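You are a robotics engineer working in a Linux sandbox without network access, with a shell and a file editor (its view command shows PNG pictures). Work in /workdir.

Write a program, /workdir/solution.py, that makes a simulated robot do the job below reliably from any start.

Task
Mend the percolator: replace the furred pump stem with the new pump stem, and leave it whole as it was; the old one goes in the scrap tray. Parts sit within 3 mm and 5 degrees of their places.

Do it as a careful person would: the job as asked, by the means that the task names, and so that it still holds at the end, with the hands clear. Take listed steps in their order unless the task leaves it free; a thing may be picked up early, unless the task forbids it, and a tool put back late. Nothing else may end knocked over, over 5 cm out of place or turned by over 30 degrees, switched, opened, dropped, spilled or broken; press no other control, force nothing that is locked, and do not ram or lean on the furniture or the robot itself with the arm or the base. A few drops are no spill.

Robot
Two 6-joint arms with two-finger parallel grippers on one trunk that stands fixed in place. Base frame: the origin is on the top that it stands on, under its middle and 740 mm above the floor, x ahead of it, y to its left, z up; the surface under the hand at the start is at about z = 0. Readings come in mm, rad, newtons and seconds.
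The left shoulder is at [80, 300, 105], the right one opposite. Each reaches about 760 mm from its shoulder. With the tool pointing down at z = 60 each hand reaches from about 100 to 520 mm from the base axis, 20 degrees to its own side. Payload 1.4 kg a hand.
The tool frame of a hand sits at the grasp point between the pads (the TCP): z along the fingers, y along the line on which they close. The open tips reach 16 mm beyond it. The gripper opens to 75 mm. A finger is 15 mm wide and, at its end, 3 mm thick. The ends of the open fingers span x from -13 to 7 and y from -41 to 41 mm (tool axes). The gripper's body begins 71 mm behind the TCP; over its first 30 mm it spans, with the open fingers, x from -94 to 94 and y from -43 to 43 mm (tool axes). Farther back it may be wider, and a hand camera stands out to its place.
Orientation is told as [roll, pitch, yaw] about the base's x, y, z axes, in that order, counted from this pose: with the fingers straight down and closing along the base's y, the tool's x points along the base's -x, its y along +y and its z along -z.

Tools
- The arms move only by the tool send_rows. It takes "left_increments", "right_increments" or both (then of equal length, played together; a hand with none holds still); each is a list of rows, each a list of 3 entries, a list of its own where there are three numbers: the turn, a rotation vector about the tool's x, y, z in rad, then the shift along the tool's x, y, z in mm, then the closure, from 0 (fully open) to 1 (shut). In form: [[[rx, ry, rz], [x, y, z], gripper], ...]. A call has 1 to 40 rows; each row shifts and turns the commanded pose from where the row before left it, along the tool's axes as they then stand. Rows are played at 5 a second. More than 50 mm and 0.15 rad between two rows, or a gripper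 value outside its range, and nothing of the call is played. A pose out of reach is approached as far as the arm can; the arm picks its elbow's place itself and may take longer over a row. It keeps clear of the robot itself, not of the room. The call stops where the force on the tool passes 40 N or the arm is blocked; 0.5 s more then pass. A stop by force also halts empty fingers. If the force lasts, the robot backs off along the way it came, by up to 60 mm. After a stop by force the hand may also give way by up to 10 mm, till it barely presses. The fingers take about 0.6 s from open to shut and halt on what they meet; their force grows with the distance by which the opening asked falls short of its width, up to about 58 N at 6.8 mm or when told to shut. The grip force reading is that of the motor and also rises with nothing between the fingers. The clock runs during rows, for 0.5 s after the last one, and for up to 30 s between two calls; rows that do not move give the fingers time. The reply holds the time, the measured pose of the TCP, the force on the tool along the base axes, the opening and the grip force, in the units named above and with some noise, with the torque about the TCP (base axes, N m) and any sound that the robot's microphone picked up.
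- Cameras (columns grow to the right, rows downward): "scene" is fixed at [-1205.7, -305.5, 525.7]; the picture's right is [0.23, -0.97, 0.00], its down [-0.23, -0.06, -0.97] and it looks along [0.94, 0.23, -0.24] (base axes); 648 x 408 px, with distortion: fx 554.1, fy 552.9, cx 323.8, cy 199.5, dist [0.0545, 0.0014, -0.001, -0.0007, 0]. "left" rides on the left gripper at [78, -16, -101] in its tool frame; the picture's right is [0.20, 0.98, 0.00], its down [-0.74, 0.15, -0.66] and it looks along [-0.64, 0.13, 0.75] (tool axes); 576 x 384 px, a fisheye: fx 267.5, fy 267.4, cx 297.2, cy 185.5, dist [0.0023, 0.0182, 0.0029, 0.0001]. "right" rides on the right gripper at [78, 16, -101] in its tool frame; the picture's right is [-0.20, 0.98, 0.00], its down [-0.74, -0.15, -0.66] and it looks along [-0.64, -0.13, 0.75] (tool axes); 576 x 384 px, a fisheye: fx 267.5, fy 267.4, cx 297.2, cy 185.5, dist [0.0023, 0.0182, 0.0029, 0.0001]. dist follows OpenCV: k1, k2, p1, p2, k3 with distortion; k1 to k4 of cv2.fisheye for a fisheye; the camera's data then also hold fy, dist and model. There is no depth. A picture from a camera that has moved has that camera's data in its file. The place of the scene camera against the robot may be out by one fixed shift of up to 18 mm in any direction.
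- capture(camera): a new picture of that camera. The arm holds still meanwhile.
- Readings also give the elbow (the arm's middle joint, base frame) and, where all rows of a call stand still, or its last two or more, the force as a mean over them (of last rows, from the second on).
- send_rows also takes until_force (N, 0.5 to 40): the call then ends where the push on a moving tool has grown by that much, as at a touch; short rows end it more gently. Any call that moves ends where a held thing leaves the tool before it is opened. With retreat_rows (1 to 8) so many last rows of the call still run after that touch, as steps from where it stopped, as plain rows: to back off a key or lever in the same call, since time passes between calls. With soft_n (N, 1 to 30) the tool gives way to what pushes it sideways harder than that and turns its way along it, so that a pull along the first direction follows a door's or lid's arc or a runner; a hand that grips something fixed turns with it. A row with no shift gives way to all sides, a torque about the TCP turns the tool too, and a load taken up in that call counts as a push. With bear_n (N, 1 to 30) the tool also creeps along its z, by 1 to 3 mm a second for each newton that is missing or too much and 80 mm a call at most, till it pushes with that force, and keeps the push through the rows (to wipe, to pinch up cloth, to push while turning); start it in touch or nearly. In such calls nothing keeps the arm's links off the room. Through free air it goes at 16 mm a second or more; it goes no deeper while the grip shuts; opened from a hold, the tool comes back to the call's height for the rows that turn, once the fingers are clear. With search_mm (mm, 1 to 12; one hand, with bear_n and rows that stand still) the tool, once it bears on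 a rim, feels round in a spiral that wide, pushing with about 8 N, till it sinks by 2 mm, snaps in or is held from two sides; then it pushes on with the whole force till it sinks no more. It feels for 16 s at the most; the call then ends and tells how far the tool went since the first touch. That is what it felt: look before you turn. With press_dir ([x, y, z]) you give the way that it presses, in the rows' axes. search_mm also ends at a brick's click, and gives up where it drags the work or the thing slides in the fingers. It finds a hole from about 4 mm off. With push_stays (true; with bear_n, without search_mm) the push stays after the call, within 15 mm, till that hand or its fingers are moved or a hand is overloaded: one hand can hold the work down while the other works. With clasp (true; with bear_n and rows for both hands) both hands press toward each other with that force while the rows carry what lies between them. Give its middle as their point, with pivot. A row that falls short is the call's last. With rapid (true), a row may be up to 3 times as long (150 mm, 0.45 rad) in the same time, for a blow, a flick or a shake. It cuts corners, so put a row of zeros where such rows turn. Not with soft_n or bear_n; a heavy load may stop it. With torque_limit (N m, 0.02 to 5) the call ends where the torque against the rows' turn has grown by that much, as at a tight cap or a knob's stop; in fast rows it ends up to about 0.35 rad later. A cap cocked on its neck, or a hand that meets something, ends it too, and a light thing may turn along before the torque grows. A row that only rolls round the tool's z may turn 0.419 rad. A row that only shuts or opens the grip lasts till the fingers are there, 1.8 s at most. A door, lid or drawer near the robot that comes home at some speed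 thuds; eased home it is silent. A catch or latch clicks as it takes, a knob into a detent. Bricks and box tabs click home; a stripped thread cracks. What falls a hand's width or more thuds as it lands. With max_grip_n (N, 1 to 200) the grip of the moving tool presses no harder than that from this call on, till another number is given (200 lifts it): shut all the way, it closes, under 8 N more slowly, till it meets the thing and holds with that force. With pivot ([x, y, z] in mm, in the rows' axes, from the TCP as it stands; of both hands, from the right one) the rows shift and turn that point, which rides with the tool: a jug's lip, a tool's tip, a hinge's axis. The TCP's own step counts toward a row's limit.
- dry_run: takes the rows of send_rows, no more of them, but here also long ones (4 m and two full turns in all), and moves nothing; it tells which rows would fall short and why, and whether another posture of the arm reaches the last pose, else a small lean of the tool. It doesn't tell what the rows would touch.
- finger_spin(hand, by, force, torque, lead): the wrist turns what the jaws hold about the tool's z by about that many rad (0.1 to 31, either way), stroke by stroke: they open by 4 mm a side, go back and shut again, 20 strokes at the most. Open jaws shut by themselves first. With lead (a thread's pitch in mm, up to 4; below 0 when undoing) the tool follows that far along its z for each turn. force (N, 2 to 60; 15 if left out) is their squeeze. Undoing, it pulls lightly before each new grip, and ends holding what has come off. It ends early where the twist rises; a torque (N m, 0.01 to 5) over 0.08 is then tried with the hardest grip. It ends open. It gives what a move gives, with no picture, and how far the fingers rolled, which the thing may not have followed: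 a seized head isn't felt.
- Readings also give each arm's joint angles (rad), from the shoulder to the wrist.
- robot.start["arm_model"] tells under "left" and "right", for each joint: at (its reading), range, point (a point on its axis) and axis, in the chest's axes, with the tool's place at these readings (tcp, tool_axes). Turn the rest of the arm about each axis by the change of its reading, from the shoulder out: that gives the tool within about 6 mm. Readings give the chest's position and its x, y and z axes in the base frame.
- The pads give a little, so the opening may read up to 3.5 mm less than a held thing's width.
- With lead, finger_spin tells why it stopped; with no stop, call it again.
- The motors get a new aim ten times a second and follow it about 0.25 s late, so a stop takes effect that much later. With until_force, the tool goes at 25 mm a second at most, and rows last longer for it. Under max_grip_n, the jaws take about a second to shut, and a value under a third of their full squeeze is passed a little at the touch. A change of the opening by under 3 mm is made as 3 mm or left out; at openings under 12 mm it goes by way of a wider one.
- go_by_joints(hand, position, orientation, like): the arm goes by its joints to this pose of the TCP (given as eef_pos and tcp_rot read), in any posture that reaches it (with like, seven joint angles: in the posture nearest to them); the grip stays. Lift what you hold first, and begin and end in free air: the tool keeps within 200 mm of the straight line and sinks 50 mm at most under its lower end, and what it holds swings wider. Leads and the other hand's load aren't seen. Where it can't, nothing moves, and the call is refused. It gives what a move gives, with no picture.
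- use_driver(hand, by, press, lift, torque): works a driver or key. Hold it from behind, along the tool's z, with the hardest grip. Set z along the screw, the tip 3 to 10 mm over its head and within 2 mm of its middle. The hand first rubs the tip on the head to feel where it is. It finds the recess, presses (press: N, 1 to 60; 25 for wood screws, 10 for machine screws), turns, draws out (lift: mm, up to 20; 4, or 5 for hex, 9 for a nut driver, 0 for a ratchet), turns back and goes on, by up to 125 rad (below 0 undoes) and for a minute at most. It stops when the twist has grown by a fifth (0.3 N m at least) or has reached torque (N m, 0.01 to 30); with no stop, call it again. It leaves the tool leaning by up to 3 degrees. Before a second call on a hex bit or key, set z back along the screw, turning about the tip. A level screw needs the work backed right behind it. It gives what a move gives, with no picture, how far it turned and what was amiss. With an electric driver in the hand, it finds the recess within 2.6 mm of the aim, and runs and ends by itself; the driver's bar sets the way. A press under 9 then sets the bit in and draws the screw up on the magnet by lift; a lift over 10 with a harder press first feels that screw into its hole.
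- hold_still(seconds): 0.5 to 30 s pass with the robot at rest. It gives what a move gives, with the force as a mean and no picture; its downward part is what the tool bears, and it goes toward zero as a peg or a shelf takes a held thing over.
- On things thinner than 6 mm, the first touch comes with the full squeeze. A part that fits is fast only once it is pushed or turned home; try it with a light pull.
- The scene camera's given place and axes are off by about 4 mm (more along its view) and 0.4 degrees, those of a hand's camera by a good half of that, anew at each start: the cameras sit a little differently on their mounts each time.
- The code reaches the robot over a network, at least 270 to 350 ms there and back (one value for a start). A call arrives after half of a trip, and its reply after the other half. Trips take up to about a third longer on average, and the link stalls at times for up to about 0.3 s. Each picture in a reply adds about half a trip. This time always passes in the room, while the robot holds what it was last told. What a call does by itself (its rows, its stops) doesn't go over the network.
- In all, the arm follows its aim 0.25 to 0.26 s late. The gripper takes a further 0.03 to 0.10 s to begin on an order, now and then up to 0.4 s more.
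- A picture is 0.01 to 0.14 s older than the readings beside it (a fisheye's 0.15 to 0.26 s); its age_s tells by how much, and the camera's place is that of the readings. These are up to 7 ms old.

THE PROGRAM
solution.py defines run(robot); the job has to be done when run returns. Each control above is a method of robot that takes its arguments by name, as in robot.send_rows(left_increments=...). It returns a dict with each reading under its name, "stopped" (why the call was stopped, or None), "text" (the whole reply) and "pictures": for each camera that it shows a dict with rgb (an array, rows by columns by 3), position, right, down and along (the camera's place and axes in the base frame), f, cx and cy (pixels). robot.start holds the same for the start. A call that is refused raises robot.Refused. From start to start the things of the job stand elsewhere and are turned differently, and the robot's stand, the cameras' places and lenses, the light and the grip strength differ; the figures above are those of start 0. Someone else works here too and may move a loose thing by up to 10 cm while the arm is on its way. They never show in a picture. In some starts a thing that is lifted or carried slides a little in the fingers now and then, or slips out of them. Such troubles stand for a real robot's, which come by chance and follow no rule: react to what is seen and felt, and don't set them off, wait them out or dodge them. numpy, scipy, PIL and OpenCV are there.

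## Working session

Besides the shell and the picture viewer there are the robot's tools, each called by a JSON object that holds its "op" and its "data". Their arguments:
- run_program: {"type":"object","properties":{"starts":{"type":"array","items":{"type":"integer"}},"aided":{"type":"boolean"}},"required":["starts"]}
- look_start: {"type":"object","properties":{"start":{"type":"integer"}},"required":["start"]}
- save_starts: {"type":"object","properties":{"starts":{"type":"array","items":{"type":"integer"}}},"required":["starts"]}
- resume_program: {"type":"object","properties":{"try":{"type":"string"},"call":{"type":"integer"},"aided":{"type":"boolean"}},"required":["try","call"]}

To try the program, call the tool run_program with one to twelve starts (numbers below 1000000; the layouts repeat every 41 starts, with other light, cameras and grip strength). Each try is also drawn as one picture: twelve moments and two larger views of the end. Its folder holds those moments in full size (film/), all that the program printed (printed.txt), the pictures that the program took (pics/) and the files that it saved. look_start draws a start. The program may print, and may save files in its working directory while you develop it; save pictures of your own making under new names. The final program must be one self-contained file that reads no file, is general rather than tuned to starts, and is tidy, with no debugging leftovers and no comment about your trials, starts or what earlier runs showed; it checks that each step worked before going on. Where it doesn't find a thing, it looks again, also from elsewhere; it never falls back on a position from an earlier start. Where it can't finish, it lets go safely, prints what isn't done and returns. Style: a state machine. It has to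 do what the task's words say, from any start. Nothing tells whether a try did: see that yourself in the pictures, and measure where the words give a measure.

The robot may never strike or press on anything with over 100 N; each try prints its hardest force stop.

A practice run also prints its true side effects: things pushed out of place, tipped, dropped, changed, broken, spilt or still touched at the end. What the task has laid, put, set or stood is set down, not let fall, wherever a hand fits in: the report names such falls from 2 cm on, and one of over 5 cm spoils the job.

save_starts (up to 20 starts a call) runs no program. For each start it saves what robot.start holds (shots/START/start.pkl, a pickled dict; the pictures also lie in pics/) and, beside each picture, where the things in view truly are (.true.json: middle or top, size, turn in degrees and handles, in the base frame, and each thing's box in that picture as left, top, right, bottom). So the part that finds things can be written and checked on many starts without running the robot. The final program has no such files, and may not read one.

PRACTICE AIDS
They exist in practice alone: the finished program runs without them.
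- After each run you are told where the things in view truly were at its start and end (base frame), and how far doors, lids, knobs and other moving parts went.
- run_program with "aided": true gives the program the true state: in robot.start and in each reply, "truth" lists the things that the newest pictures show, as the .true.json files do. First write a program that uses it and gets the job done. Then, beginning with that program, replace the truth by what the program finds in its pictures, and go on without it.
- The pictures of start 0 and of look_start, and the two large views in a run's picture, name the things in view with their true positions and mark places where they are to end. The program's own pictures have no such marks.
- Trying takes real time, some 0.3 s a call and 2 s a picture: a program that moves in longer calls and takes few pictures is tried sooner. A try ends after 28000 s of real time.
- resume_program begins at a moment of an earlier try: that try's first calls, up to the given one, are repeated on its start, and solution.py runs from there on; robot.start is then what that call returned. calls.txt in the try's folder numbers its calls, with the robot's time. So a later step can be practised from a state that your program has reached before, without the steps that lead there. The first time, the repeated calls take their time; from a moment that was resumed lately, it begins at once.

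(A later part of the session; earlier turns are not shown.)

```bash
cd /workdir && ls && wc -l src/*.py && cat conf.json && cat solution.py
```

```text
__pycache__
build.py
cam.py
conf.json
core.py
dev.py
devjob.py
dims.py
ed.py
exp1.py
exp2.py
exp3.py
exp4.py
exp5.py
exp6.py
exp7.py
fit.py
good_023.py
harness.py
kin.py
lg.sh
mont.py
pics
runs
sfm.py
shots
show.py
solution.py
src
start0
stub.sh
t_bas.py
t_bias.py
t_body.py
t_cal.py
t_cal2.py
t_dims.py
t_dims2.py
t_fr.py
t_handle.py
t_ik.py
t_map.py
t_plan.py
t_probe.py
t_scale.py
t_scale2.py
t_search.py
t_touch.py
tab.py
tips.py
train.py
v
vf.py
view.py
zoom.py
   36 src/00_head.py
  153 src/10_geometry.py
  192 src/20_pictures.py
  167 src/25_shapes.py
   21 src/26_parts.py
  147 src/30_arm.py
  123 src/40_room.py
  158 src/45_search.py
  150 src/50_bench.py
  164 src/55_plan.py
  445 src/60_job.py
 1756 total
{}
import sys; sys.path.insert(0,'/workdir')
from devjob import run
```

```bash
cd /workdir && cat src/60_job.py
```

```text
FOUND = 0.5  # the share of a shape's edges that has to fit a picture
NUDGES = [(0, 0), (0, 0), (2.5, 0), (-2.5, 0), (0, 2.5), (0, -2.5)]  # mm outward, sideways


class Job:
    """The state machine: each state is a method that returns the next state."""

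    MOST_TROUBLES = 14

    def __init__(self, robot):
        self.robot = robot
        self.arms = [Arm(robot, side) for side in ("left", "right")]
        self.bench = Bench(self.arms)
        self.planner = Planner(self.bench)
        self.pictures, self.clutter = [], []
        self.move = None
        self.grip = None  # the held part's pose in the tool frame
        self.holder = None  # the arm that is at the pot's handle
        self.target = None  # where the held part's base is to end
        self.nudges = 0
        self.troubles = 0

    def run(self, state):
        while state is not None:
            try:
                state = state()
            except (Trouble, self.robot.Refused) as trouble:
                print(f"{state.__name__}: {trouble}")
                self.troubles += 1
                if isinstance(trouble, Slipped):
                    self.lose_part()
                state = self.recover if self.troubles <= self.MOST_TROUBLES else self.give_up

    # Moving about

    def carries(self, arm):
        return self.grip is not None and arm is self.move.arm

    def space(self, arm, other_pose=None):
        """The room for an arm and what it holds."""
        if self.grip is not None:
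            self.move.part.place = self.move.arm.pose * self.grip
        if not self.carries(arm):
            return self.bench.space(arm, max(arm.width, 75 * (1 - arm.closure)), other_pose=other_pose)
        part = self.move.part
        held = self.grip.to_world(surface_points(part.shape.outline, 12.0))
        return self.bench.space(arm, arm.width, gone=self.bench.with_riders(part), held=held, other_pose=other_pose)

    def travel(self, arm, goal):
        """Takes an arm, and what it holds, to goal on a clear way."""
        arm.move(*self.space(arm).route(arm.aim, goal), step=30)
        if length(arm.pose.p - goal.p) > 15:
            arm.aim = arm.pose
            raise Trouble(f"the {arm.side} arm didn't get through")
        arm.lag = arm.lag + 0.5 * (arm.aim.p - arm.pose.p)

    def park(self, arm):
        if arm is not self.holder and length(arm.aim.p - arm.rest.p) > 20:
            self.travel(arm, arm.rest)

    def holding_at(self, base):
        """The tool's pose that has the held part upright at base."""
        move = self.move
        axes = pointing(move.arm.outward(base) + move.give_swing, move.pitch)
        axes = turn_between((axes @ self.grip.R)[:, 2], UP) @ axes
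        return Pose(base - axes @ self.grip.p, axes)

    def hover(self):
        """How far over its grasp the hand is clear of the part's stack."""
        part = self.move.part
        return max(self.bench.top(part.root) + 12 - part.pose.p[2] - part.floor, 30)

    def let_go_of_pot(self):
        arm, self.holder = self.holder, None
        arm.grip(HANDLE_OPENING)
        arm.move(self.move.brace.shifted(-45 * self.move.brace.R[:, 2]), step=12)
        self.park(arm)

    # Looking

    def look(self, arm):
        picture = arm.look()
        if self.grip is not None:
            self.move.part.place = self.move.arm.pose * self.grip
        return picture

    def views(self, arm, point, pitch, sought=()):
        """Pictures of the parts sought at a point from one place after another, by this arm and then by the other."""
        for looker in (arm, self.bench.other(arm)):
            if looker is self.holder:
                continue
            self.park(self.bench.other(looker))
            if not self.carries(looker):
                looker.closure = 0.0
            held = self.bench.with_riders(self.move.part) if self.carries(looker) else []
            used = []
            for pose in view_poses(self.space(looker), point, pitch, self.bench.screens([*sought, *held])):
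                if len(used) < 3 and all(length(pose.p - place) > 70 for place in used):
                    used.append(pose.p)
                    self.travel(looker, pose)
                    yield self.look(looker)

    def look_across(self, arm, pose, sideways):
        """Two pictures from either side of a pose and a little behind it; they tell how far off a thing is."""
        level = unit(pose.R[:, 2] * [1, 1, 0])
        space, pictures = self.space(arm), []
        for side in np.array([-1, 1]) * (1 if np.cross(level, pose.p - arm.aim.p)[2] > 0 else -1):
            choices = [pose.shifted(side * share * sideways * np.cross(UP, level) - back * level)
                       for share in (1, 0.7, 0.4, 0) for back in (35, 15, -5)]
            ease = np.minimum(space.ease([[choice] for choice in choices]), 8)
            self.travel(arm, choices[np.argmax(ease)])
            pictures.append(self.look(arm))
        return pictures

    def mark_of(self, part):
        """What shows best where a part is: the lid on a closed pot, else the lowest part of its stack."""
        bench = self.bench
        return bench.lid if part.root is bench.pot and bench.lid.host is bench.pot else part.root

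    def follow(self, part, pictures, reach=130):
        """Seeks a part's stack round its last place and notes where it is. Tells whether it was found."""
        bench, root, mark = self.bench, part.root, self.mark_of(part)
        rise = 0 if mark is root else mark.seat
        floor = TRAY_FLOOR * bench.in_tray(root)
        taken = [other.pose.p for other in bench.known([root]) if other.host is None]
        pose, share = search_standing(mark.shape, floor + rise, root.place.p, reach, pictures,
                                      bench.screens(bench.with_riders(root)), taken)
        moved = length(pose.p[:2] - root.place.p[:2]) > 15
        if share < FOUND + 0.1 * moved:
            return False
        root.place = upright(pose.p - rise * UP)
        if moved and root is bench.pot:
            self.follow_handle(pictures, 60)
        return True

    def follow_handle(self, pictures, degrees):
        bench = self.bench
        found, dark = find_handle(bench.pot.place, pictures, bench.handle_bearing + np.radians(span(degrees, 1)))
        if dark > 0.5:
            bench.handle_bearing = found

    def find(self, arm, part):
        """Looks for a part's stack until a picture shows it. Returns that picture."""
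        mark = self.mark_of(part)
        for picture in self.views(arm, mark.pose.p + mark.shape.rings[0, 1] * UP, part.pitch, self.bench.with_riders(part.root)):
            if self.follow(part, [picture]):
                return picture
        raise Trouble(f"the {part.name} isn't to be seen")

    def find_tray(self, arm):
        """Sees that the tray is in its place, or else where it is now. Tells whether it was in its place."""
        bench, pictures = self.bench, []
        for picture in self.views(arm, bench.tray.p, 30):
            if tray_shows(bench.tray, picture, bench.screens()):
                return True
            pictures.append(picture)
            pose, red = find_tray(bench.tray.p, 130, pictures, bench.screens())
            if len(pictures) > 1 and red > 0.8:
                bench.tray = pose
                return False
        raise Trouble("the tray isn't to be seen")

    def measure(self, part, pictures):
        """Fits a part that is about where it was thought to be; a thin one gets its height from its host."""
        screens = self.bench.screens([part])
        lean = 0.02 if len(pictures) > 1 else 0.003
        if part.host is not None and part.shape.radius < 40:
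            guess = self.measure(part.host, pictures) * upright(part.seat * UP)
            if part.shape is SPRING:
                return guess
            pose, share = fit_standing(part.shape, guess, pictures, screens, 3, 0, lean)
            return pose if share > FOUND else guess
        pose, share = fit_standing(part.shape, part.pose, pictures, screens, lean=lean)
        if share < FOUND:
            raise Moved(f"the {part.name} isn't where it was")
        if part.host is None:
            part.place = upright(pose.p)
        return pose

    def check_grip(self, picture):
        """Notes how the held part sits in the fingers."""
        arm, part = self.move.arm, self.move.part
        if arm.width < part.width - 4:
            raise Slipped(f"the {part.name} isn't in the hand")
        if part.shape is not SPRING:
            pose, share = fit_held(part.shape, picture.tool * self.grip, picture, picture.tool.to_world([0, 0, part.pad]))
            if share > FOUND:
                self.grip = picture.tool.inverse() * pose
        part.place = picture.tool * self.grip

    def lose_part(self):
        move = self.move
        move.part.place = upright(at_height((move.arm.pose * self.grip).p, 0))
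        self.grip = None

    # States

    def survey(self):
        """Each arm looks round from above, which also shows how its joints differ from their readings."""
        for arm in self.arms:
            arm.move(Pose(at_height(arm.pose.p - [25, 0, 0], 165), pointing(0, 15)), arm.posed(*SURVEY_VIEWS[0]))
            pictures = []
            for _ in range(2):
                for view in SURVEY_VIEWS:
                    arm.move(arm.posed(*np.add(view, (8, 0, 15, 5, 0, 0) if len(pictures) >= len(SURVEY_VIEWS) else 0)), step=35)
                    pictures.append(arm.look())
                features = track_features(pictures)
                arm.mount, error = calibrate(arm.chain, arm.read_mount, pictures, features)
                if error < 0.9:
                    break
            for picture in pictures:
                arm.locate(picture)
            self.pictures += pictures
            self.clutter.append(feature_cloud(pictures, features))
            arm.aim = arm.pose
            arm.move(*[arm.posed(angle, 220, 220, 22) for angle in (20, -10, -35)], arm.rest, step=35)
        return self.locate

    def locate(self):
        """Finds the pot, the new stem and the tray in the pictures so far."""
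        bench, pictures, middle = self.bench, self.pictures, np.array([250.0, 0, 0])
        pose, share = search_standing(LID, bench.lid.seat, middle, 450, pictures)
        if share < FOUND:
            return self.look_round
        bench.pot.place = upright(at_height(pose.p, 0))
        bench.handle_bearing, dark = find_handle(bench.pot.place, pictures, np.radians(np.arange(0, 360, 2)))
        screens = bench.screens([bench.new])
        pose, share = search_standing(STEM, 0, middle, 450, pictures, screens, [bench.pot.place.p])
        tray, red = find_tray(middle, 450, pictures, screens)
        if share < FOUND or dark < 0.4 or red < 0.7:
            return self.look_round
        bench.new.place, bench.tray = upright(at_height(pose.p, 0)), tray
        bench.map_table(pictures, np.concatenate(self.clutter))
        return self.choose

    def look_round(self):
        """Takes more pictures, from other places than before."""
        self.troubles += 4
        if self.troubles > self.MOST_TROUBLES:
            raise Trouble("the pot, the new stem or the tray isn't to be seen")
        self.pictures = self.pictures if self.troubles <= 4 else []
        for arm in self.arms:
            angles = np.arange(-25, 90, 25) + self.troubles
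            for angle in angles:
                arm.move(arm.posed(angle, 160 + 4 * self.troubles, 200, 12 + self.troubles / 2), step=35)
                self.pictures.append(arm.look())
            arm.move(*[arm.posed(angle, 200, 215, 20) for angle in angles[::-1]], arm.rest, step=35)
        return self.locate

    def choose(self):
        self.move = self.planner.next_move()
        if self.move is None:
            return self.finish
        return self.approach if self.move.brace is None else self.reach_handle

    def reach_handle(self):
        """The other hand goes to the pot's handle, since the lid is a push fit."""
        bench, move = self.bench, self.move
        arm, before = bench.other(move.arm), bench.pot.place.p
        picture = self.find(arm, bench.lid)
        if length(bench.pot.place.p - before) > 15:
            return self.choose
        self.follow_handle([picture], 16)
        move.brace = self.planner.handle_grasp(arm, move.grasp(bench.lid.pose.p))
        self.park(move.arm)
        arm.closure = 1 - HANDLE_OPENING / 75
        self.travel(arm, move.brace.shifted(-45 * move.brace.R[:, 2]))
        self.holder = arm
        return self.take_handle

    def take_handle(self):
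        bench, move, arm = self.bench, self.move, self.holder
        before = bench.pot.place.p
        self.find(move.arm, bench.lid)
        if length(bench.pot.place.p - before) > 18:
            raise Moved("the pot isn't where it was")
        if arm.feel(move.brace, 6, 8) > 10:
            raise Trouble("the hand met something at the handle")
        arm.settle(1.5)
        arm.grip(0, 30)
        if not 10 < arm.width < 26:
            raise Trouble("the hand missed the handle")
        return self.grasp

    def approach(self):
        """Sees that the part is still in its place."""
        part = self.move.part
        before = part.pose.p
        self.find(self.move.arm, part)
        return self.choose if length(part.pose.p - before) > 25 else self.grasp

    def grasp(self):
        move = self.move
        arm, part = move.arm, move.part
        self.park(self.bench.other(arm))
        arm.closure = 0.0
        over = move.grasp(part.pose.p).shifted(self.hover() * UP)
        if part.shape is SPRING:
            pose = self.measure(part, self.look_across(arm, over.shifted(10 * UP), 50))
        else:
            self.travel(arm, over)
            pose = self.measure(part, [arm.look()])
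        grasp = move.grasp(pose.p)
        arm.closure = 1 - part.opening / 75
        arm.move(grasp.shifted(self.hover() * UP))
        arm.settle(1.5)
        if arm.feel(grasp, 5, 6) > 3:
            raise Trouble(f"the hand met something at the {part.name}")
        arm.settle(0.8)
        arm.grip(0, part.force)
        if abs(arm.width - part.width) > 3:
            raise Trouble(f"the fingers closed to {arm.width:.0f} mm on the {part.name}")
        self.grip = arm.pose.inverse() * upright(pose.p)
        self.grip.p[1] = 0
        return self.lift

    def lift(self):
        bench, arm, part = self.bench, self.move.arm, self.move.part
        start, rise = arm.aim, self.planner.lift(part, part.pose.p, part.host)
        if arm.feel(start.shifted(rise * UP), 25 if part is bench.lid else 8, 6) > 5:
            arm.feel(start, 5, 4)
            self.grip = None
            raise Trouble(f"the {part.name} doesn't come off")
        part.host, part.astray = None, False
        self.check_grip(arm.look())
        if self.holder is not None:
            self.let_go_of_pot()
        self.nudges = 0
        return self.set_down if self.move.host is None else self.align

    def set_down(self):
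        bench, move = self.bench, self.move
        arm = move.arm
        if move.spot[2] > 0 and not self.find_tray(arm):
            move.spot = at_height(bench.tray.p, TRAY_FLOOR)
        self.park(bench.other(arm))
        self.travel(arm, self.holding_at(move.spot + 45 * UP))
        self.check_grip(arm.look())
        arm.move(self.holding_at(move.spot + 14 * UP), step=12)
        if not 0 < arm.feel(self.holding_at(move.spot - 14 * UP), 4, 3, slack=22) < 22:
            bench.block(move.spot)
            raise Trouble(f"the {move.part.name} didn't meet the table")
        return self.release

    def align(self):
        """Holds the part over its host, and measures both in the same pictures."""
        bench, move = self.bench, self.move
        arm, part, host = move.arm, move.part, move.host
        top = bench.top(host.root)
        self.park(bench.other(arm))
        over = self.holding_at(at_height(host.pose.p, top + (15 if part.shape is STEM else 27)))
        pictures = self.look_across(arm, over, part.shape.radius + 43)
        self.check_grip(pictures[-1])
        try:
            pose = self.measure(host, pictures)
        except Moved:
            return self.find_host
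        if host.shape is STEM:
            self.target = pose.to_world(STEM.height * UP) + (part.seat - STEM.height) * UP
        else:
            self.target = at_height(pose.to_world(POT.height * UP), pose.p[2] + part.seat)
        return self.seat

    def find_host(self):
        """The host has been moved: looks for it, and plans the rest of the move anew."""
        move = self.move
        self.troubles += 1
        if self.troubles > self.MOST_TROUBLES:
            return self.give_up
        self.find(self.bench.other(move.arm), move.host)
        self.move = self.planner.again(move)
        return self.set_down if self.move.host is None else self.align

    def seat(self):
        """Lowers the part by feel; where it is blocked, it is lifted for another try."""
        bench, move = self.bench, self.move
        arm, part = move.arm, move.part
        yaw = arm.outward(self.target) + move.give_swing
        target = self.target + turn([0, 0, yaw]) @ [*NUDGES[self.nudges], 0]
        clear = bench.top(move.host.root) - move.host.pose.p[2] - part.seat + 14
        entry = 12 if part.shape is STEM else clear - 9
        arm.move(self.holding_at(target + clear * UP), step=10)
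        arm.settle(1.0)
        arm.heard = ""
        short = arm.feel(self.holding_at(target + entry * UP), 5, 8 if part.shape is STEM else 4) + entry
        if short == entry:
            arm.settle(0.5)
            short = arm.feel(self.holding_at(target - 8 * UP), 3, 2, slack=12) - 8
        for force in (22, 34) if part is bench.lid and short < 10 else ():
            if "snap" not in arm.heard:
                short = arm.feel(self.holding_at(target - 14 * UP), force, 2, slack=30) - 14
        if abs(short) < 5:
            return self.release
        self.nudges += 1
        arm.move(arm.aim.shifted((clear - short) * UP), step=6)
        if self.nudges == len(NUDGES):
            raise Trouble(f"the {part.name} doesn't go on")
        return self.align

    def release(self):
        move = self.move
        arm, part = move.arm, move.part
        part.place, part.host = upright((arm.pose * self.grip).p), move.host
        self.grip = None
        arm.grip(part.opening)
        arm.move(arm.aim.shifted(self.hover() * UP), step=10)
        return self.check

    def check(self):
        """Sees that the part is where it was put."""
        arm, part = self.move.arm, self.move.part
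        picture = self.find(arm, part)
        if part.host is not None:
            pose, share = fit_standing(part.shape, part.pose, [picture], self.bench.screens([part]), 4, 4, 0.05)
        return self.choose

    def recover(self):
        """Gets the hands clear; a part that is still held is put aside."""
        move = self.move
        if move is None:
            return self.choose if self.bench.tray else self.locate
        arm = move.arm
        if self.grip is None and arm.closure > 1 - move.part.opening / 75:
            arm.grip(move.part.opening)
        if self.holder is not None:
            self.let_go_of_pot()
        if self.grip is None:
            if arm.aim.p[2] < 170:
                arm.feel(Pose(at_height(arm.aim.p, 175), arm.aim.R), 10, 10)
            return self.choose
        self.move = self.planner.aside(move.part, [arm], [arm], move)
        return self.set_down

    def give_up(self):
        return None

    def finish(self):
        for arm in self.arms:
            self.park(arm)
        return None


def run(robot):
    job = Job(robot)
    job.run(job.survey)
```

{"op": "run_program", "data": {"starts": [13,26,22,2,3,30], "aided": true}}

```text
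start 13: the program ran to its end; ended at 762 s after 376 calls; force stops 0; side effects: none; picture: runs/024_start13/film.png
truly, at the start (base frame, mm): percolator pot middle [179.0, 152.0, 63.0], turned -99.0 degrees; new pump stem middle [66.0, -160.0, 69.0], turned -2.0 degrees; percolator lid middle [180.0, 157.0, 143.0], turned -99.0 degrees; perc scrap top [300.0, -200.0, 4.0], turned -90.0 degrees; scrap tray middle [300.0, -200.0, 14.0], turned -90.0 degrees; percolator leaflet middle [474.0, 204.0, 133.0], turned -92.0 degrees; coffee can middle [620.0, -400.0, 70.0], turned -100.0 degrees
truly, at the end (base frame, mm): percolator pot middle [180.0, 151.0, 63.0], turned -96.0 degrees; new pump stem middle [182.0, 157.0, 73.0], turned 21.0 degrees; spreader plate middle [182.0, 157.0, 122.0], turned -117.0 degrees; percolator lid middle [180.0, 157.0, 143.0], turned -95.0 degrees; furred pump stem middle [297.0, -200.0, 73.0], turned -149.0 degrees; perc scrap top [300.0, -200.0, 4.0], turned -90.0 degrees; scrap tray middle [300.0, -200.0, 14.0], turned -90.0 degrees; percolator leaflet middle [474.0, 204.0, 133.0], turned -92.0 degrees
grasp: the new stem isn't where it was
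align: something slipped from the left hand

start 26: the program ran to its end; ended at 605 s after 296 calls; force stops 0; side effects: none; picture: runs/024_start26/film.png
truly, at the start (base frame, mm): percolator pot middle [350.0, 108.0, 63.0], turned -157.0 degrees; new pump stem middle [39.0, 105.0, 69.0], turned 107.0 degrees; percolator lid middle [355.0, 111.0, 143.0], turned -157.0 degrees; coffee can middle [262.0, -474.0, 70.0], turned -145.0 degrees; scrap tray middle [177.0, -106.0, 14.0], turned -135.0 degrees; percolator leaflet middle [556.0, -18.0, 133.0], turned -143.0 degrees
truly, at the end (base frame, mm): percolator pot middle [350.0, 108.0, 63.0], turned -157.0 degrees; new pump stem middle [356.0, 112.0, 73.0], turned 170.0 degrees; spreader plate middle [356.0, 112.0, 122.0], turned -147.0 degrees; percolator lid middle [356.0, 110.0, 143.0], turned -157.0 degrees; furred pump stem middle [175.0, -110.0, 73.0], turned 162.0 degrees; perc scrap top [177.0, -106.0, 4.0], turned -135.0 degrees; coffee can middle [262.0, -474.0, 70.0], turned -145.0 degrees; scrap tray middle [177.0, -106.0, 14.0], turned -135.0 degrees

start 22: the program ran to its end; ended at 607 s after 282 calls; force stops 0; side effects: none; picture: runs/024_start22/film.png
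truly, at the start (base frame, mm): percolator pot middle [171.0, 67.0, 63.0], turned -164.0 degrees; new pump stem middle [446.0, 69.0, 69.0], turned -155.0 degrees; percolator lid middle [177.0, 69.0, 143.0], turned -164.0 degrees; perc scrap top [334.0, -202.0, 4.0], turned -174.0 degrees; scrap tray middle [334.0, -202.0, 14.0], turned -174.0 degrees; percolator leaflet middle [612.0, 41.0, 133.0], turned -89.0 degrees; coffee can middle [720.0, -400.0, 70.0], turned -100.0 degrees
truly, at the end (base frame, mm): percolator pot middle [166.0, 74.0, 63.0], turned -168.0 degrees; percolator lid middle [172.0, 76.0, 143.0], turned -169.0 degrees; furred pump stem middle [332.0, -200.0, 73.0], turned -167.0 degrees; perc scrap top [334.0, -202.0, 4.0], turned -174.0 degrees; scrap tray middle [334.0, -202.0, 14.0], turned -174.0 degrees

start 2: the program ran to its end; ended at 663 s after 317 calls; force stops 0; side effects: perc lid is still touched; picture: runs/024_start2/film.png
truly, at the start (base frame, mm): percolator pot middle [288.0, 59.0, 63.0], turned -61.0 degrees; new pump stem middle [74.0, -111.0, 69.0], turned 42.0 degrees; percolator lid middle [285.0, 65.0, 143.0], turned -61.0 degrees; perc scrap top [367.0, -269.0, 4.0], turned 36.0 degrees; scrap tray middle [367.0, -269.0, 14.0], turned 36.0 degrees; percolator leaflet middle [620.0, -65.0, 133.0], turned -97.0 degrees; coffee can middle [720.0, -500.0, 70.0], turned -100.0 degrees
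truly, at the end (base frame, mm): percolator pot middle [331.0, 522.0, 64.0], turned 27.0 degrees; new pump stem middle [324.0, 519.0, 74.0], turned 141.0 degrees; spreader plate middle [322.0, 520.0, 124.0], turned 18.0 degrees; percolator lid middle [324.0, 522.0, 144.0], turned 25.0 degrees; furred pump stem middle [420.0, 168.0, 69.0], turned -34.0 degrees; perc scrap top [367.0, -269.0, 4.0], turned 36.0 degrees; scrap tray middle [367.0, -269.0, 14.0], turned 36.0 degrees
find_host: the pot isn't to be seen
set_down: the left arm didn't get through
set_down: the left arm didn't get through
set_down: the left arm didn't get through
set_down: the left arm didn't get through
set_down: the left arm didn't get through
set_down: the left arm didn't get through
set_down: the left arm didn't get through
set_down: the left arm didn't get through
set_down: the left arm didn't get through
set_down: the left arm didn't get through
set_down: the left arm didn't get through
set_down: the left arm didn't get through
set_down: the left arm didn't get through

start 3: the program ran to its end; ended at 834 s after 363 calls; force stops 0; side effects: perc lid is still touched; picture: runs/024_start3/film.png
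truly, at the start (base frame, mm): percolator pot middle [314.0, 126.0, 63.0], turned -46.0 degrees; new pump stem middle [395.0, -69.0, 69.0], turned -128.0 degrees; percolator lid middle [309.0, 130.0, 143.0], turned -46.0 degrees; perc scrap top [311.0, -226.0, 4.0], turned -179.0 degrees; scrap tray middle [311.0, -226.0, 14.0], turned -179.0 degrees; coffee can middle [670.0, -450.0, 70.0], turned -100.0 degrees; percolator leaflet middle [637.0, 30.0, 133.0], turned -94.0 degrees
truly, at the end (base frame, mm): percolator pot middle [313.0, 542.0, 62.0], turned 27.0 degrees; new pump stem middle [309.0, 540.0, 72.0], turned -38.0 degrees; spreader plate middle [310.0, 540.0, 122.0], turned 20.0 degrees; percolator lid middle [308.0, 539.0, 143.0], turned 29.0 degrees; scrap tray middle [311.0, -226.0, 14.0], turned -179.0 degrees
find_host: the left arm has no clear way
set_down: the left arm didn't get through
set_down: the left arm didn't get through
set_down: the left arm didn't get through
set_down: the left arm didn't get through
set_down: the left arm didn't get through
set_down: the left arm didn't get through
set_down: the left arm didn't get through
set_down: the left arm didn't get through
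set_down: the left arm didn't get through

start 30: the program ran to its end; ended at 661 s after 316 calls; force stops 0; side effects: none; picture: runs/024_start30/film.png
truly, at the start (base frame, mm): percolator pot middle [277.0, 53.0, 63.0], turned -88.0 degrees; new pump stem middle [223.0, -289.0, 69.0], turned -114.0 degrees; percolator lid middle [277.0, 59.0, 143.0], turned -88.0 degrees; perc scrap top [400.0, -300.0, 4.0], turned -90.0 degrees; scrap tray middle [400.0, -300.0, 14.0], turned -90.0 degrees; percolator leaflet middle [513.0, 188.0, 133.0], turned -84.0 degrees; coffee can middle [720.0, -500.0, 70.0], turned -100.0 degrees
truly, at the end (base frame, mm): percolator pot middle [276.0, 53.0, 63.0], turned -86.0 degrees; new pump stem middle [276.0, 58.0, 73.0], turned -30.0 degrees; spreader plate middle [275.0, 58.0, 122.0], turned -85.0 degrees; percolator lid middle [276.0, 59.0, 143.0], turned -86.0 degrees; furred pump stem middle [405.0, -305.0, 73.0], turned 171.0 degrees; perc scrap top [400.0, -300.0, 4.0], turned -90.0 degrees; scrap tray middle [400.0, -300.0, 14.0], turned -90.0 degrees
```

```bash
cd /workdir && cat src/00_head.py src/30_arm.py src/26_parts.py src/50_bench.py
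```

```text
"""Replaces the pump stem of a percolator."""

import itertools
from functools import cached_property

import cv2
import numpy as np
from scipy import ndimage
from scipy.sparse import coo_matrix
from scipy.sparse.csgraph import connected_components
from scipy.spatial import cKDTree
from scipy.spatial.transform import Rotation

# The gripper in the tool frame (mm); a finger's y counts from its pad.
FINGERTIP_CORNERS = np.array([[5.7, -39.5, 16.0], [5.7, 39.5, 16.0]])
FINGER_SOLIDS = [
    [(6, 0, 16), (6, 3, 16), (-4, 0, 16), (-4, 2, 16), (7, 0, 0), (7, 6, 0), (-13, 0, 0), (-13, 3, 0)],
    [(7, 0, 0), (7, 6, 0), (-13, 0, 0), (11, 0, -52), (11, 25, -52), (-62, 0, -58), (11, 25, -70), (11, 0, -70)],
]
PALM_SOLID = [(x, y, z) for x in (-45, 34) for y in (-46, 46) for z in (-71, -100)]
# Balls (x, y, z, radius) that cover a finger, and the rest of the hand.
FINGER_BALLS = np.array([(1, 2, 11, 5), (-3, 3, 0, 9), (-8, 5, -15, 13), (-2, 10, -33, 13), (-24, 6, -33, 13),
                         (-1, 12, -55, 15), (-28, 10, -55, 15), (-54, 6, -58, 15), (-80, 4, -67, 13)], float)
HAND_BALLS = np.array([(x, y, -88, 22) for x in (-26, 16) for y in (-28, 28)]
                      + [(0, 0, z, 34) for z in (-118, -150, -186)] + [(55, 0, -120, 16), (86, 0, -110, 28)], float)
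# The pole between the arms, as (radius, height) corners, and the plate under each arm.
POLE = [(50, 0), (50, 45), (38, 50), (38, 100), (22, 110), (22, 600)]
BASE_PLATE = (70.0, 200.0, 15.0)

UP = np.array([0.0, 0.0, 1.0])
FINGERS_DOWN = np.diag([-1.0, 1.0, -1.0])

SURVEY_VIEWS = [  # degrees inward, radius, height, pitch, swing, roll
    (0, 270, 230, 25, 0, 0), (-40, 220, 210, 15, 0, 0), (-10, 200, 205, 15, 0, -25), (20, 260, 260, 35, -25, 20),
    (30, 200, 205, 15, 0, 0), (45, 270, 235, 25, 25, -25), (55, 200, 280, 40, 0, 0), (60, 190, 205, 15, 0, 25),
    (85, 180, 205, 15, 0, 0), (35, 280, 225, 22, 0, 0)]
class Trouble(Exception):
    """A step didn't come off."""


class Moved(Trouble):
    """A thing isn't where it was last seen."""


class Slipped(Trouble):
    """The held part is gone."""


class Arm:
    """One arm with its camera. Poses are true ones, save those named read."""

    def __init__(self, robot, side):
        self.robot, self.side = robot, side
        start = robot.start
        chest = Pose(start["chest position"], orthonormal(np.transpose(start["chest axes"])))
        self.chain = Chain(start["arm_model"][side], chest)
        self.base = self.chain.base
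        self.inward = -np.sign(self.base[1])
        self.take_readings(start)
        self.read_mount = self.read_pose.inverse() * Picture(start["pictures"][side]).read_pose
        self.mount = self.read_mount
        self.command = self.read_pose
        self.lag = np.zeros(3)
        self.aim = self.pose
        self.closure = 0.0
        self.heard = ""
        self.rest = self.posed(-60, 220, 220, 22)

    def take_readings(self, reply):
        def reading(name):
            return np.array(reply[f"{self.side}_{name}"], float)
        self.read_pose = Pose(reading("eef_pos"),
                              Rotation.from_euler("xyz", reading("tcp_rot")).as_matrix() @ FINGERS_DOWN)
        self.q = reading("joint angles")[Chain.JOINTS]
        self.force = reading("contact_force")
        self.width, self.squeeze = float(reading("width")), float(reading("grip_force"))

    @property
    def pose(self):
        return self.chain.true_pose(self.read_pose, self.q)

    def spot(self, angle, radius, z):
        """A point so many degrees inward from straight ahead of the arm's base."""
        return at_height(self.base + radius * heading(self.inward * np.radians(angle)), z)

    def posed(self, angle, radius, z, pitch, swing=0, roll=0):
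        """The pose at that spot; swing and roll are degrees inward."""
        point = self.spot(angle, radius, z)
        return Pose(point, pointing(self.outward(point) + self.inward * np.radians(swing), pitch, self.inward * roll))

    def outward(self, point):
        return bearing(point - self.base)

    def look(self):
        picture = Picture(self.robot.capture(camera=self.side)["pictures"][self.side])
        picture.q, picture.arm = self.q, self
        self.locate(picture)
        picture.mask_own_hand(self.width)
        return picture

    def locate(self, picture):
        picture.tool = self.chain.true_pose(picture.read_pose * self.read_mount.inverse(), picture.q)
        picture.camera = picture.tool * self.mount

    def commands_for(self, poses):
        p, R, _, _ = self.chain.frames(self.chain.solve(poses)[0])
        return [Pose(place + self.lag, axes) for place, axes in zip(p, R)]

    def rows_for(self, commands):
        steps = [a.inverse() * b for a, b in zip([self.command] + commands, commands)]
        return [[turn_of(step.R).tolist(), step.p.tolist(), self.closure] for step in steps]

    def play(self, commands, **options):
        """Sends one call of rows and keeps track of the commanded pose."""
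        reply = self.robot.send_rows(**{f"{self.side}_increments": self.rows_for(commands)}, **options)
        self.take_readings(reply)
        if "on the row's line" in reply["text"]:
            self.command = nearest_along([self.command] + commands, self.read_pose.p)
        elif reply["stopped"] or "out of reach" in reply["text"] or "now the measured" in reply["text"]:
            self.command, self.lag = self.read_pose, np.zeros(3)
        else:
            self.command = commands[-1]
        self.heard += "".join(line for line in reply["text"].splitlines() if line.startswith("heard"))
        if "left the tool" in reply["text"]:
            self.aim = self.pose
            raise Slipped(f"something slipped from the {self.side} hand")
        return reply

    def move(self, *goals, step=25.0, **options):
        """Goes through the goals on straight lines. Returns the last reply."""
        commands = [self.command]
        for command in self.commands_for(in_steps([self.aim, *goals], step)):
            commands += in_steps([commands[-1], command], 45.0, 0.14)
        for i in range(1, len(commands), 40):
            reply = self.play(commands[i:i + 40], **options)
            if reply["stopped"]:
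                break
        self.aim = goals[-1] if self.command is commands[-1] else self.pose
        return reply

    def settle(self, tolerance=0.6):
        """Takes out what the soft joints leave of the way to the aim; for use in free air."""
        for share in (0.9, 0.6, 0.6, 0.6):
            miss = self.aim.p - self.pose.p
            if not tolerance < length(miss) < 12:
                break
            self.lag = self.lag + share * miss
            self.move(self.aim)

    def feel(self, goal, force, step, slack=0.0):
        """Goes to the goal until something bears against the hand. Returns how far it stays from there.

        The joints' friction can feel like a touch, so a stop farther off than slack has to come twice.
        """
        short = np.inf
        while self.move(goal, step=step, until_force=force)["stopped"]:
            self.aim = Pose(self.pose.p, goal.R)
            before, short = short, length(goal.p - self.pose.p)
            if short < slack or before - short < 1.5:
                return short
        return 0.0

    def grip(self, opening, force=None):
        """Opens to so many mm, or with 0 shuts with that force."""
        self.closure = 1 - opening / 75
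        options = {} if force is None else {"max_grip_n": force}
        return self.play([self.command] * (2 if force is None else 4), **options)


def in_steps(poses, step, angle=0.1):
    """The poses after the first, with more between them where they lie far apart."""
    result = []
    for a, b in zip(poses, poses[1:]):
        count = int(max(1, np.ceil(length(b.p - a.p) / step), np.ceil(a.angle_to(b) / angle)))
        result += [a.towards(b, i / count) for i in range(1, count)] + [b]
    return result


def nearest_along(poses, point):
    """The pose on the way through the poses that is nearest to the point."""
    shares = [np.dot(point - a.p, b.p - a.p) / max(length(b.p - a.p) ** 2, 1e-9) for a, b in zip(poses, poses[1:])]
    return min((a.towards(b, np.clip(share, 0, 1)) for a, b, share in zip(poses, poses[1:], shares)),
               key=lambda pose: length(pose.p - point))
POT = Shape(outline=[(0, 0), (57, 0), (52.3, 124), (49.2, 124), (53, 4), (0, 4)], rings=[(52.4, 122.4), (49.2, 124)])
LID = Shape(outline=[(0, 0), (49, 0), (49, 6), (53.7, 6), (53.7, 7), (35, 15), (14, 20), (14.5, 40), (11, 46), (0, 47)],
            rings=[(53.7, 7), (11.1, 45.3)], sides=[(14.3, 22, 14.5, 38)])
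SPREADER = Shape(outline=[(0, 0), (43.2, 0), (43.2, 1), (10.2, 6), (10.2, 14.2), (0, 14.2)],
                 rings=[(43.2, 1), (10.1, 14), (3.9, 14)], sides=[(10.1, 8, 10.1, 13.5)])
BASKET = Shape(outline=[(0, 0), (43.1, 0), (43.1, 38.2), (42.1, 39.2), (40.3, 39.2), (40.3, 2.7), (6.8, 2.7),
                        (6.8, 38.7), (0, 39)],
               rings=[(43.1, 38.4), (40.1, 39), (6.9, 38.7), (3.8, 39), (43.1, 1), (40.1, 2.7)],
               sides=[(6.8, 8, 6.8, 37), (43.1, 4, 43.1, 36)])
STEM = Shape(outline=[(0, 0), (30, 0), (30, 2.5), (18, 9), (3.5, 13), (3.5, 53), (8, 53), (8, 55), (3.5, 55),
                      (3.5, 136.3), (0, 136.3)],
             rings=[(30.1, 2.5), (8, 53.7), (3.2, 136.3)], sides=[(3.5, 15, 3.5, 50), (3.5, 73, 3.5, 134)])
SPRING = Shape(outline=[(0, 0), (6.8, 0), (6.8, 16), (0, 16)], rings=[(6.5, 15.5)], sides=[(7, 1, 7, 15)])

# Middle lines of the pot's handle and spout (mm from its axis towards the handle, height).
HANDLE = np.array([(66, 112), (76, 112), (87, 112), (94, 107), (98, 101), (98, 90), (97, 80), (96, 70), (96, 59),
                   (95, 48), (91, 42), (85, 37), (76, 35), (67, 34)], float)
SPOUT = np.linspace((-58, 65), (-87, 118), 8)
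TRAY_SIZE = (200.0, 110.0, 28.0)
TRAY_FLOOR = 4.0
HANDLE_OPENING = 44.0
class Part:
    """A thing of the job, how the fingers take it, and where it was last seen.

    width: the fingers' opening on it; floor: how high over its base their tips come;
    pad: how far beyond the TCP its axis crosses the fingers; seat: how high over its host's base it belongs.
    """

    def __init__(self, name, shape, width=0.0, floor=0.0, pad=0.0, force=0.0, pitch=30.0, seat=0.0):
        self.name, self.shape, self.seat = name, shape, seat
        self.width, self.floor, self.pad, self.force, self.pitch = width, floor, pad, force, pitch
        self.opening = width + 24
        self.surface = surface_points(shape.outline)
        self.host = None
        self.place = None
        self.shifts = 0  # how often it was moved only to have it handier
        self.astray = False  # on its host, but not in its seat

    @property
    def pose(self):
        return self.place if self.host is None else self.host.pose * upright(self.seat * UP)

    @property
    def hosts(self):
        return [] if self.host is None else [self.host, *self.host.hosts]

    @property
    def root(self):
        return [self, *self.hosts][-1]

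    def grasp(self, base, yaw, pitch):
        """The tool's pose on this part where it stands at base."""
        axes = pointing(yaw, pitch)
        lowest = min((axes @ corner)[2] for corner in ([6, 0, 16], [-4, 0, 16]))
        return Pose(base - at_height(axes @ [-1, 0, self.pad], lowest - self.floor), axes)


class Bench:
    """What is known of the things on the table, and the room between them."""

    def __init__(self, arms):
        self.arms = arms
        self.pot = Part("pot", POT)
        self.lid = Part("lid", LID, width=28.8, floor=24, pad=7, force=40, pitch=25, seat=119)
        self.spreader = Part("spreader plate", SPREADER, width=19.8, floor=6, pad=12, force=25, seat=111)
        self.basket = Part("basket", BASKET, width=12.6, floor=22, pad=8, force=30, seat=71)
        self.spring = Part("spring", SPRING, width=13.0, floor=2.5, pad=11, force=15, pitch=35, seat=55)
        self.old, self.new = (Part(name, STEM, width=6.0, floor=106, pad=4, force=35, seat=4)
                              for name in ("furred stem", "new stem"))
        self.parts = [self.pot, self.lid, self.spreader, self.basket, self.spring, self.old, self.new]
        self.lid.host = self.old.host = self.pot
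        self.spreader.host = self.basket.host = self.spring.host = self.old
        self.assembly = [(self.spring, self.new), (self.new, self.pot), (self.basket, self.new),
                         (self.spreader, self.new), (self.lid, self.pot)]
        self.handle_bearing = 0.0
        self.tray = None
        self.fixtures = np.concatenate([surface_points(POLE, 10.0)] + [
            box_points(upright(arm.base - [20, 0, 0]), BASE_PLATE) for arm in arms])
        self.chart = Chart([200, 0], 750, 8.0)
        self.free_radius = None

    def other(self, arm):
        return self.arms[self.arms[0] is arm]

    def with_riders(self, part):
        return [other for other in self.parts if other is part or part in other.hosts]

    def known(self, without=()):
        return [part for part in self.parts if part not in without and part.root.place is not None]

    def screens(self, without=()):
        return [(part.shape, part.pose) for part in self.known(without)]

    def top(self, part, without=()):
        """The height of a part with all that sits on it."""
        return max(rider.pose.p[2] + rider.shape.height for rider in self.with_riders(part) if rider not in without)

    def in_tray(self, part):
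        return part.host is None and np.all(np.abs(self.tray.to_local(part.pose.p)[:2]) < np.array(TRAY_SIZE[:2]) / 2 - 25)

    def bar_points(self, line):
        """Points round the pot's handle or spout."""
        middles = self.pot.pose.p + line[:, :1] * heading(self.handle_bearing) + line[:, 1:] * UP
        return (middles[:, None] + 7.5 * np.vstack([np.eye(3), -np.eye(3)])).reshape(-1, 3)

    def points(self, parts, handle=True):
        clouds = [np.zeros((0, 3))] + [part.pose.to_world(part.surface) for part in parts]
        if self.pot in parts:
            clouds += [self.bar_points(SPOUT)] + [self.bar_points(HANDLE)] * handle
        return np.concatenate(clouds)

    def obstacles(self, without=(), handle=True):
        clouds = [self.fixtures, self.points(self.known(without), handle)]
        return np.concatenate(clouds + ([box_points(self.tray, TRAY_SIZE)] if self.tray else []))

    def space(self, arm, width=75.0, near=(), gone=(), held=None, other_pose=None):
        """The room for an arm, whose fingers may touch the parts near; the parts gone are out of the way."""
        other = self.other(arm)
        near = [part for part in near if part not in gone]
        return Space(arm, width, other, other_pose or other.aim, self.obstacles([*near, *gone]), self.points(near), held)

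    def map_table(self, pictures, cloud):
        """Notes where the table is bare. Where it isn't, all is taken to be as tall as the feature points near by."""
        bare = bare_table(self.chart, pictures, self.screens())
        bare |= ~ndimage.binary_opening(~bare, np.ones((3, 3)))
        self.free_radius = ndimage.distance_transform_edt(bare) * self.chart.cell
        known = self.obstacles()
        cloud = cloud[(cloud[:, 2] > 12) & (cloud[:, 2] < 300) & (cKDTree(known).query(cloud)[0] > 25)]
        cells = self.chart.points[::2, ::2][~bare[::2, ::2]]
        clouds = [self.fixtures, cloud]
        for cell in cells[cKDTree(known[:, :2]).query(cells[:, :2])[0] > 35]:
            apart = np.linalg.norm(cloud[:, :2] - cell[:2], axis=1)
            if np.sum(apart < 130) >= 4:
                top = np.percentile(cloud[apart < 220, 2], 95) + 45
                clouds.append(cell + np.arange(top, 0, -22)[:, None] * UP)
        self.fixtures = np.concatenate(clouds)

    def free_spots(self, part, arm):
        """Places on the table in easy reach of the arm, where the part is in the way of nothing."""
        spots = np.array([arm.spot(angle, radius, 0) for angle in range(-60, 91, 8) for radius in (275, 310, 345, 380)])
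        cells = np.round((spots - self.chart.points[0, 0]) / self.chart.cell).astype(int)
        room = self.free_radius[cells[:, 0], cells[:, 1]] - 10
        lanes = [other.pose.p + back * unit(arm.base - other.pose.p)
                 for other in self.known([part]) if other.host is None for back in range(0, 171, 10)]
        room = np.minimum(room, cKDTree(np.array(lanes)[:, :2]).query(spots[:, :2])[0] - 35)
        room = np.minimum(room, cKDTree(self.obstacles(self.with_riders(part))[:, :2]).query(spots[:, :2])[0] - 15)
        return spots[room > part.shape.radius + 20]

    def block(self, spot):
        """Notes that something unseen is in the way at a spot on the table."""
        self.fixtures = np.concatenate([self.fixtures, surface_points([(20, 0), (20, 20)], 10.0) + spot])


def view_poses(space, point, near_pitch, screens):
    """Poses above all things from which the camera of the space's arm shows the point, the best first."""
    arm, poses, costs = space.arm, [], []
    for pitch, z, swing, ahead in itertools.product(range(0, 61, 10), (185, 215, 245), (0, -30, 30, -60, 60), (18, 11, 25)):
        yaw = arm.outward(point) + np.radians(swing)
        eye = pointing(yaw, pitch) @ arm.mount.p
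        rise = z + eye[2] - point[2]
        if z > point[2] + 50:
            away = rise * np.tan(np.radians(pitch + ahead))
            poses.append(Pose(at_height(point - away * heading(yaw) - eye, z), pointing(yaw, pitch)))
            costs.append(0.04 * np.hypot(away, rise) + 0.1 * abs(swing) + 0.1 * abs(pitch - near_pitch)
                         + 1.5 * abs(ahead - 18) + 0.3 * max(point[2] + 75 - z, 0))
    ease = space.ease([[pose] for pose in poses])
    around = point + 25 * np.array([heading(angle) for angle in np.arange(6) * np.pi / 3])
    for i in np.argsort(costs - ease):
        eye = (poses[i] * arm.mount).p
        if ease[i] > 8 and all(shape.hides(at.to_local(around), at.to_local(eye)).sum() < 2 for shape, at in screens):
            yield poses[i]
```

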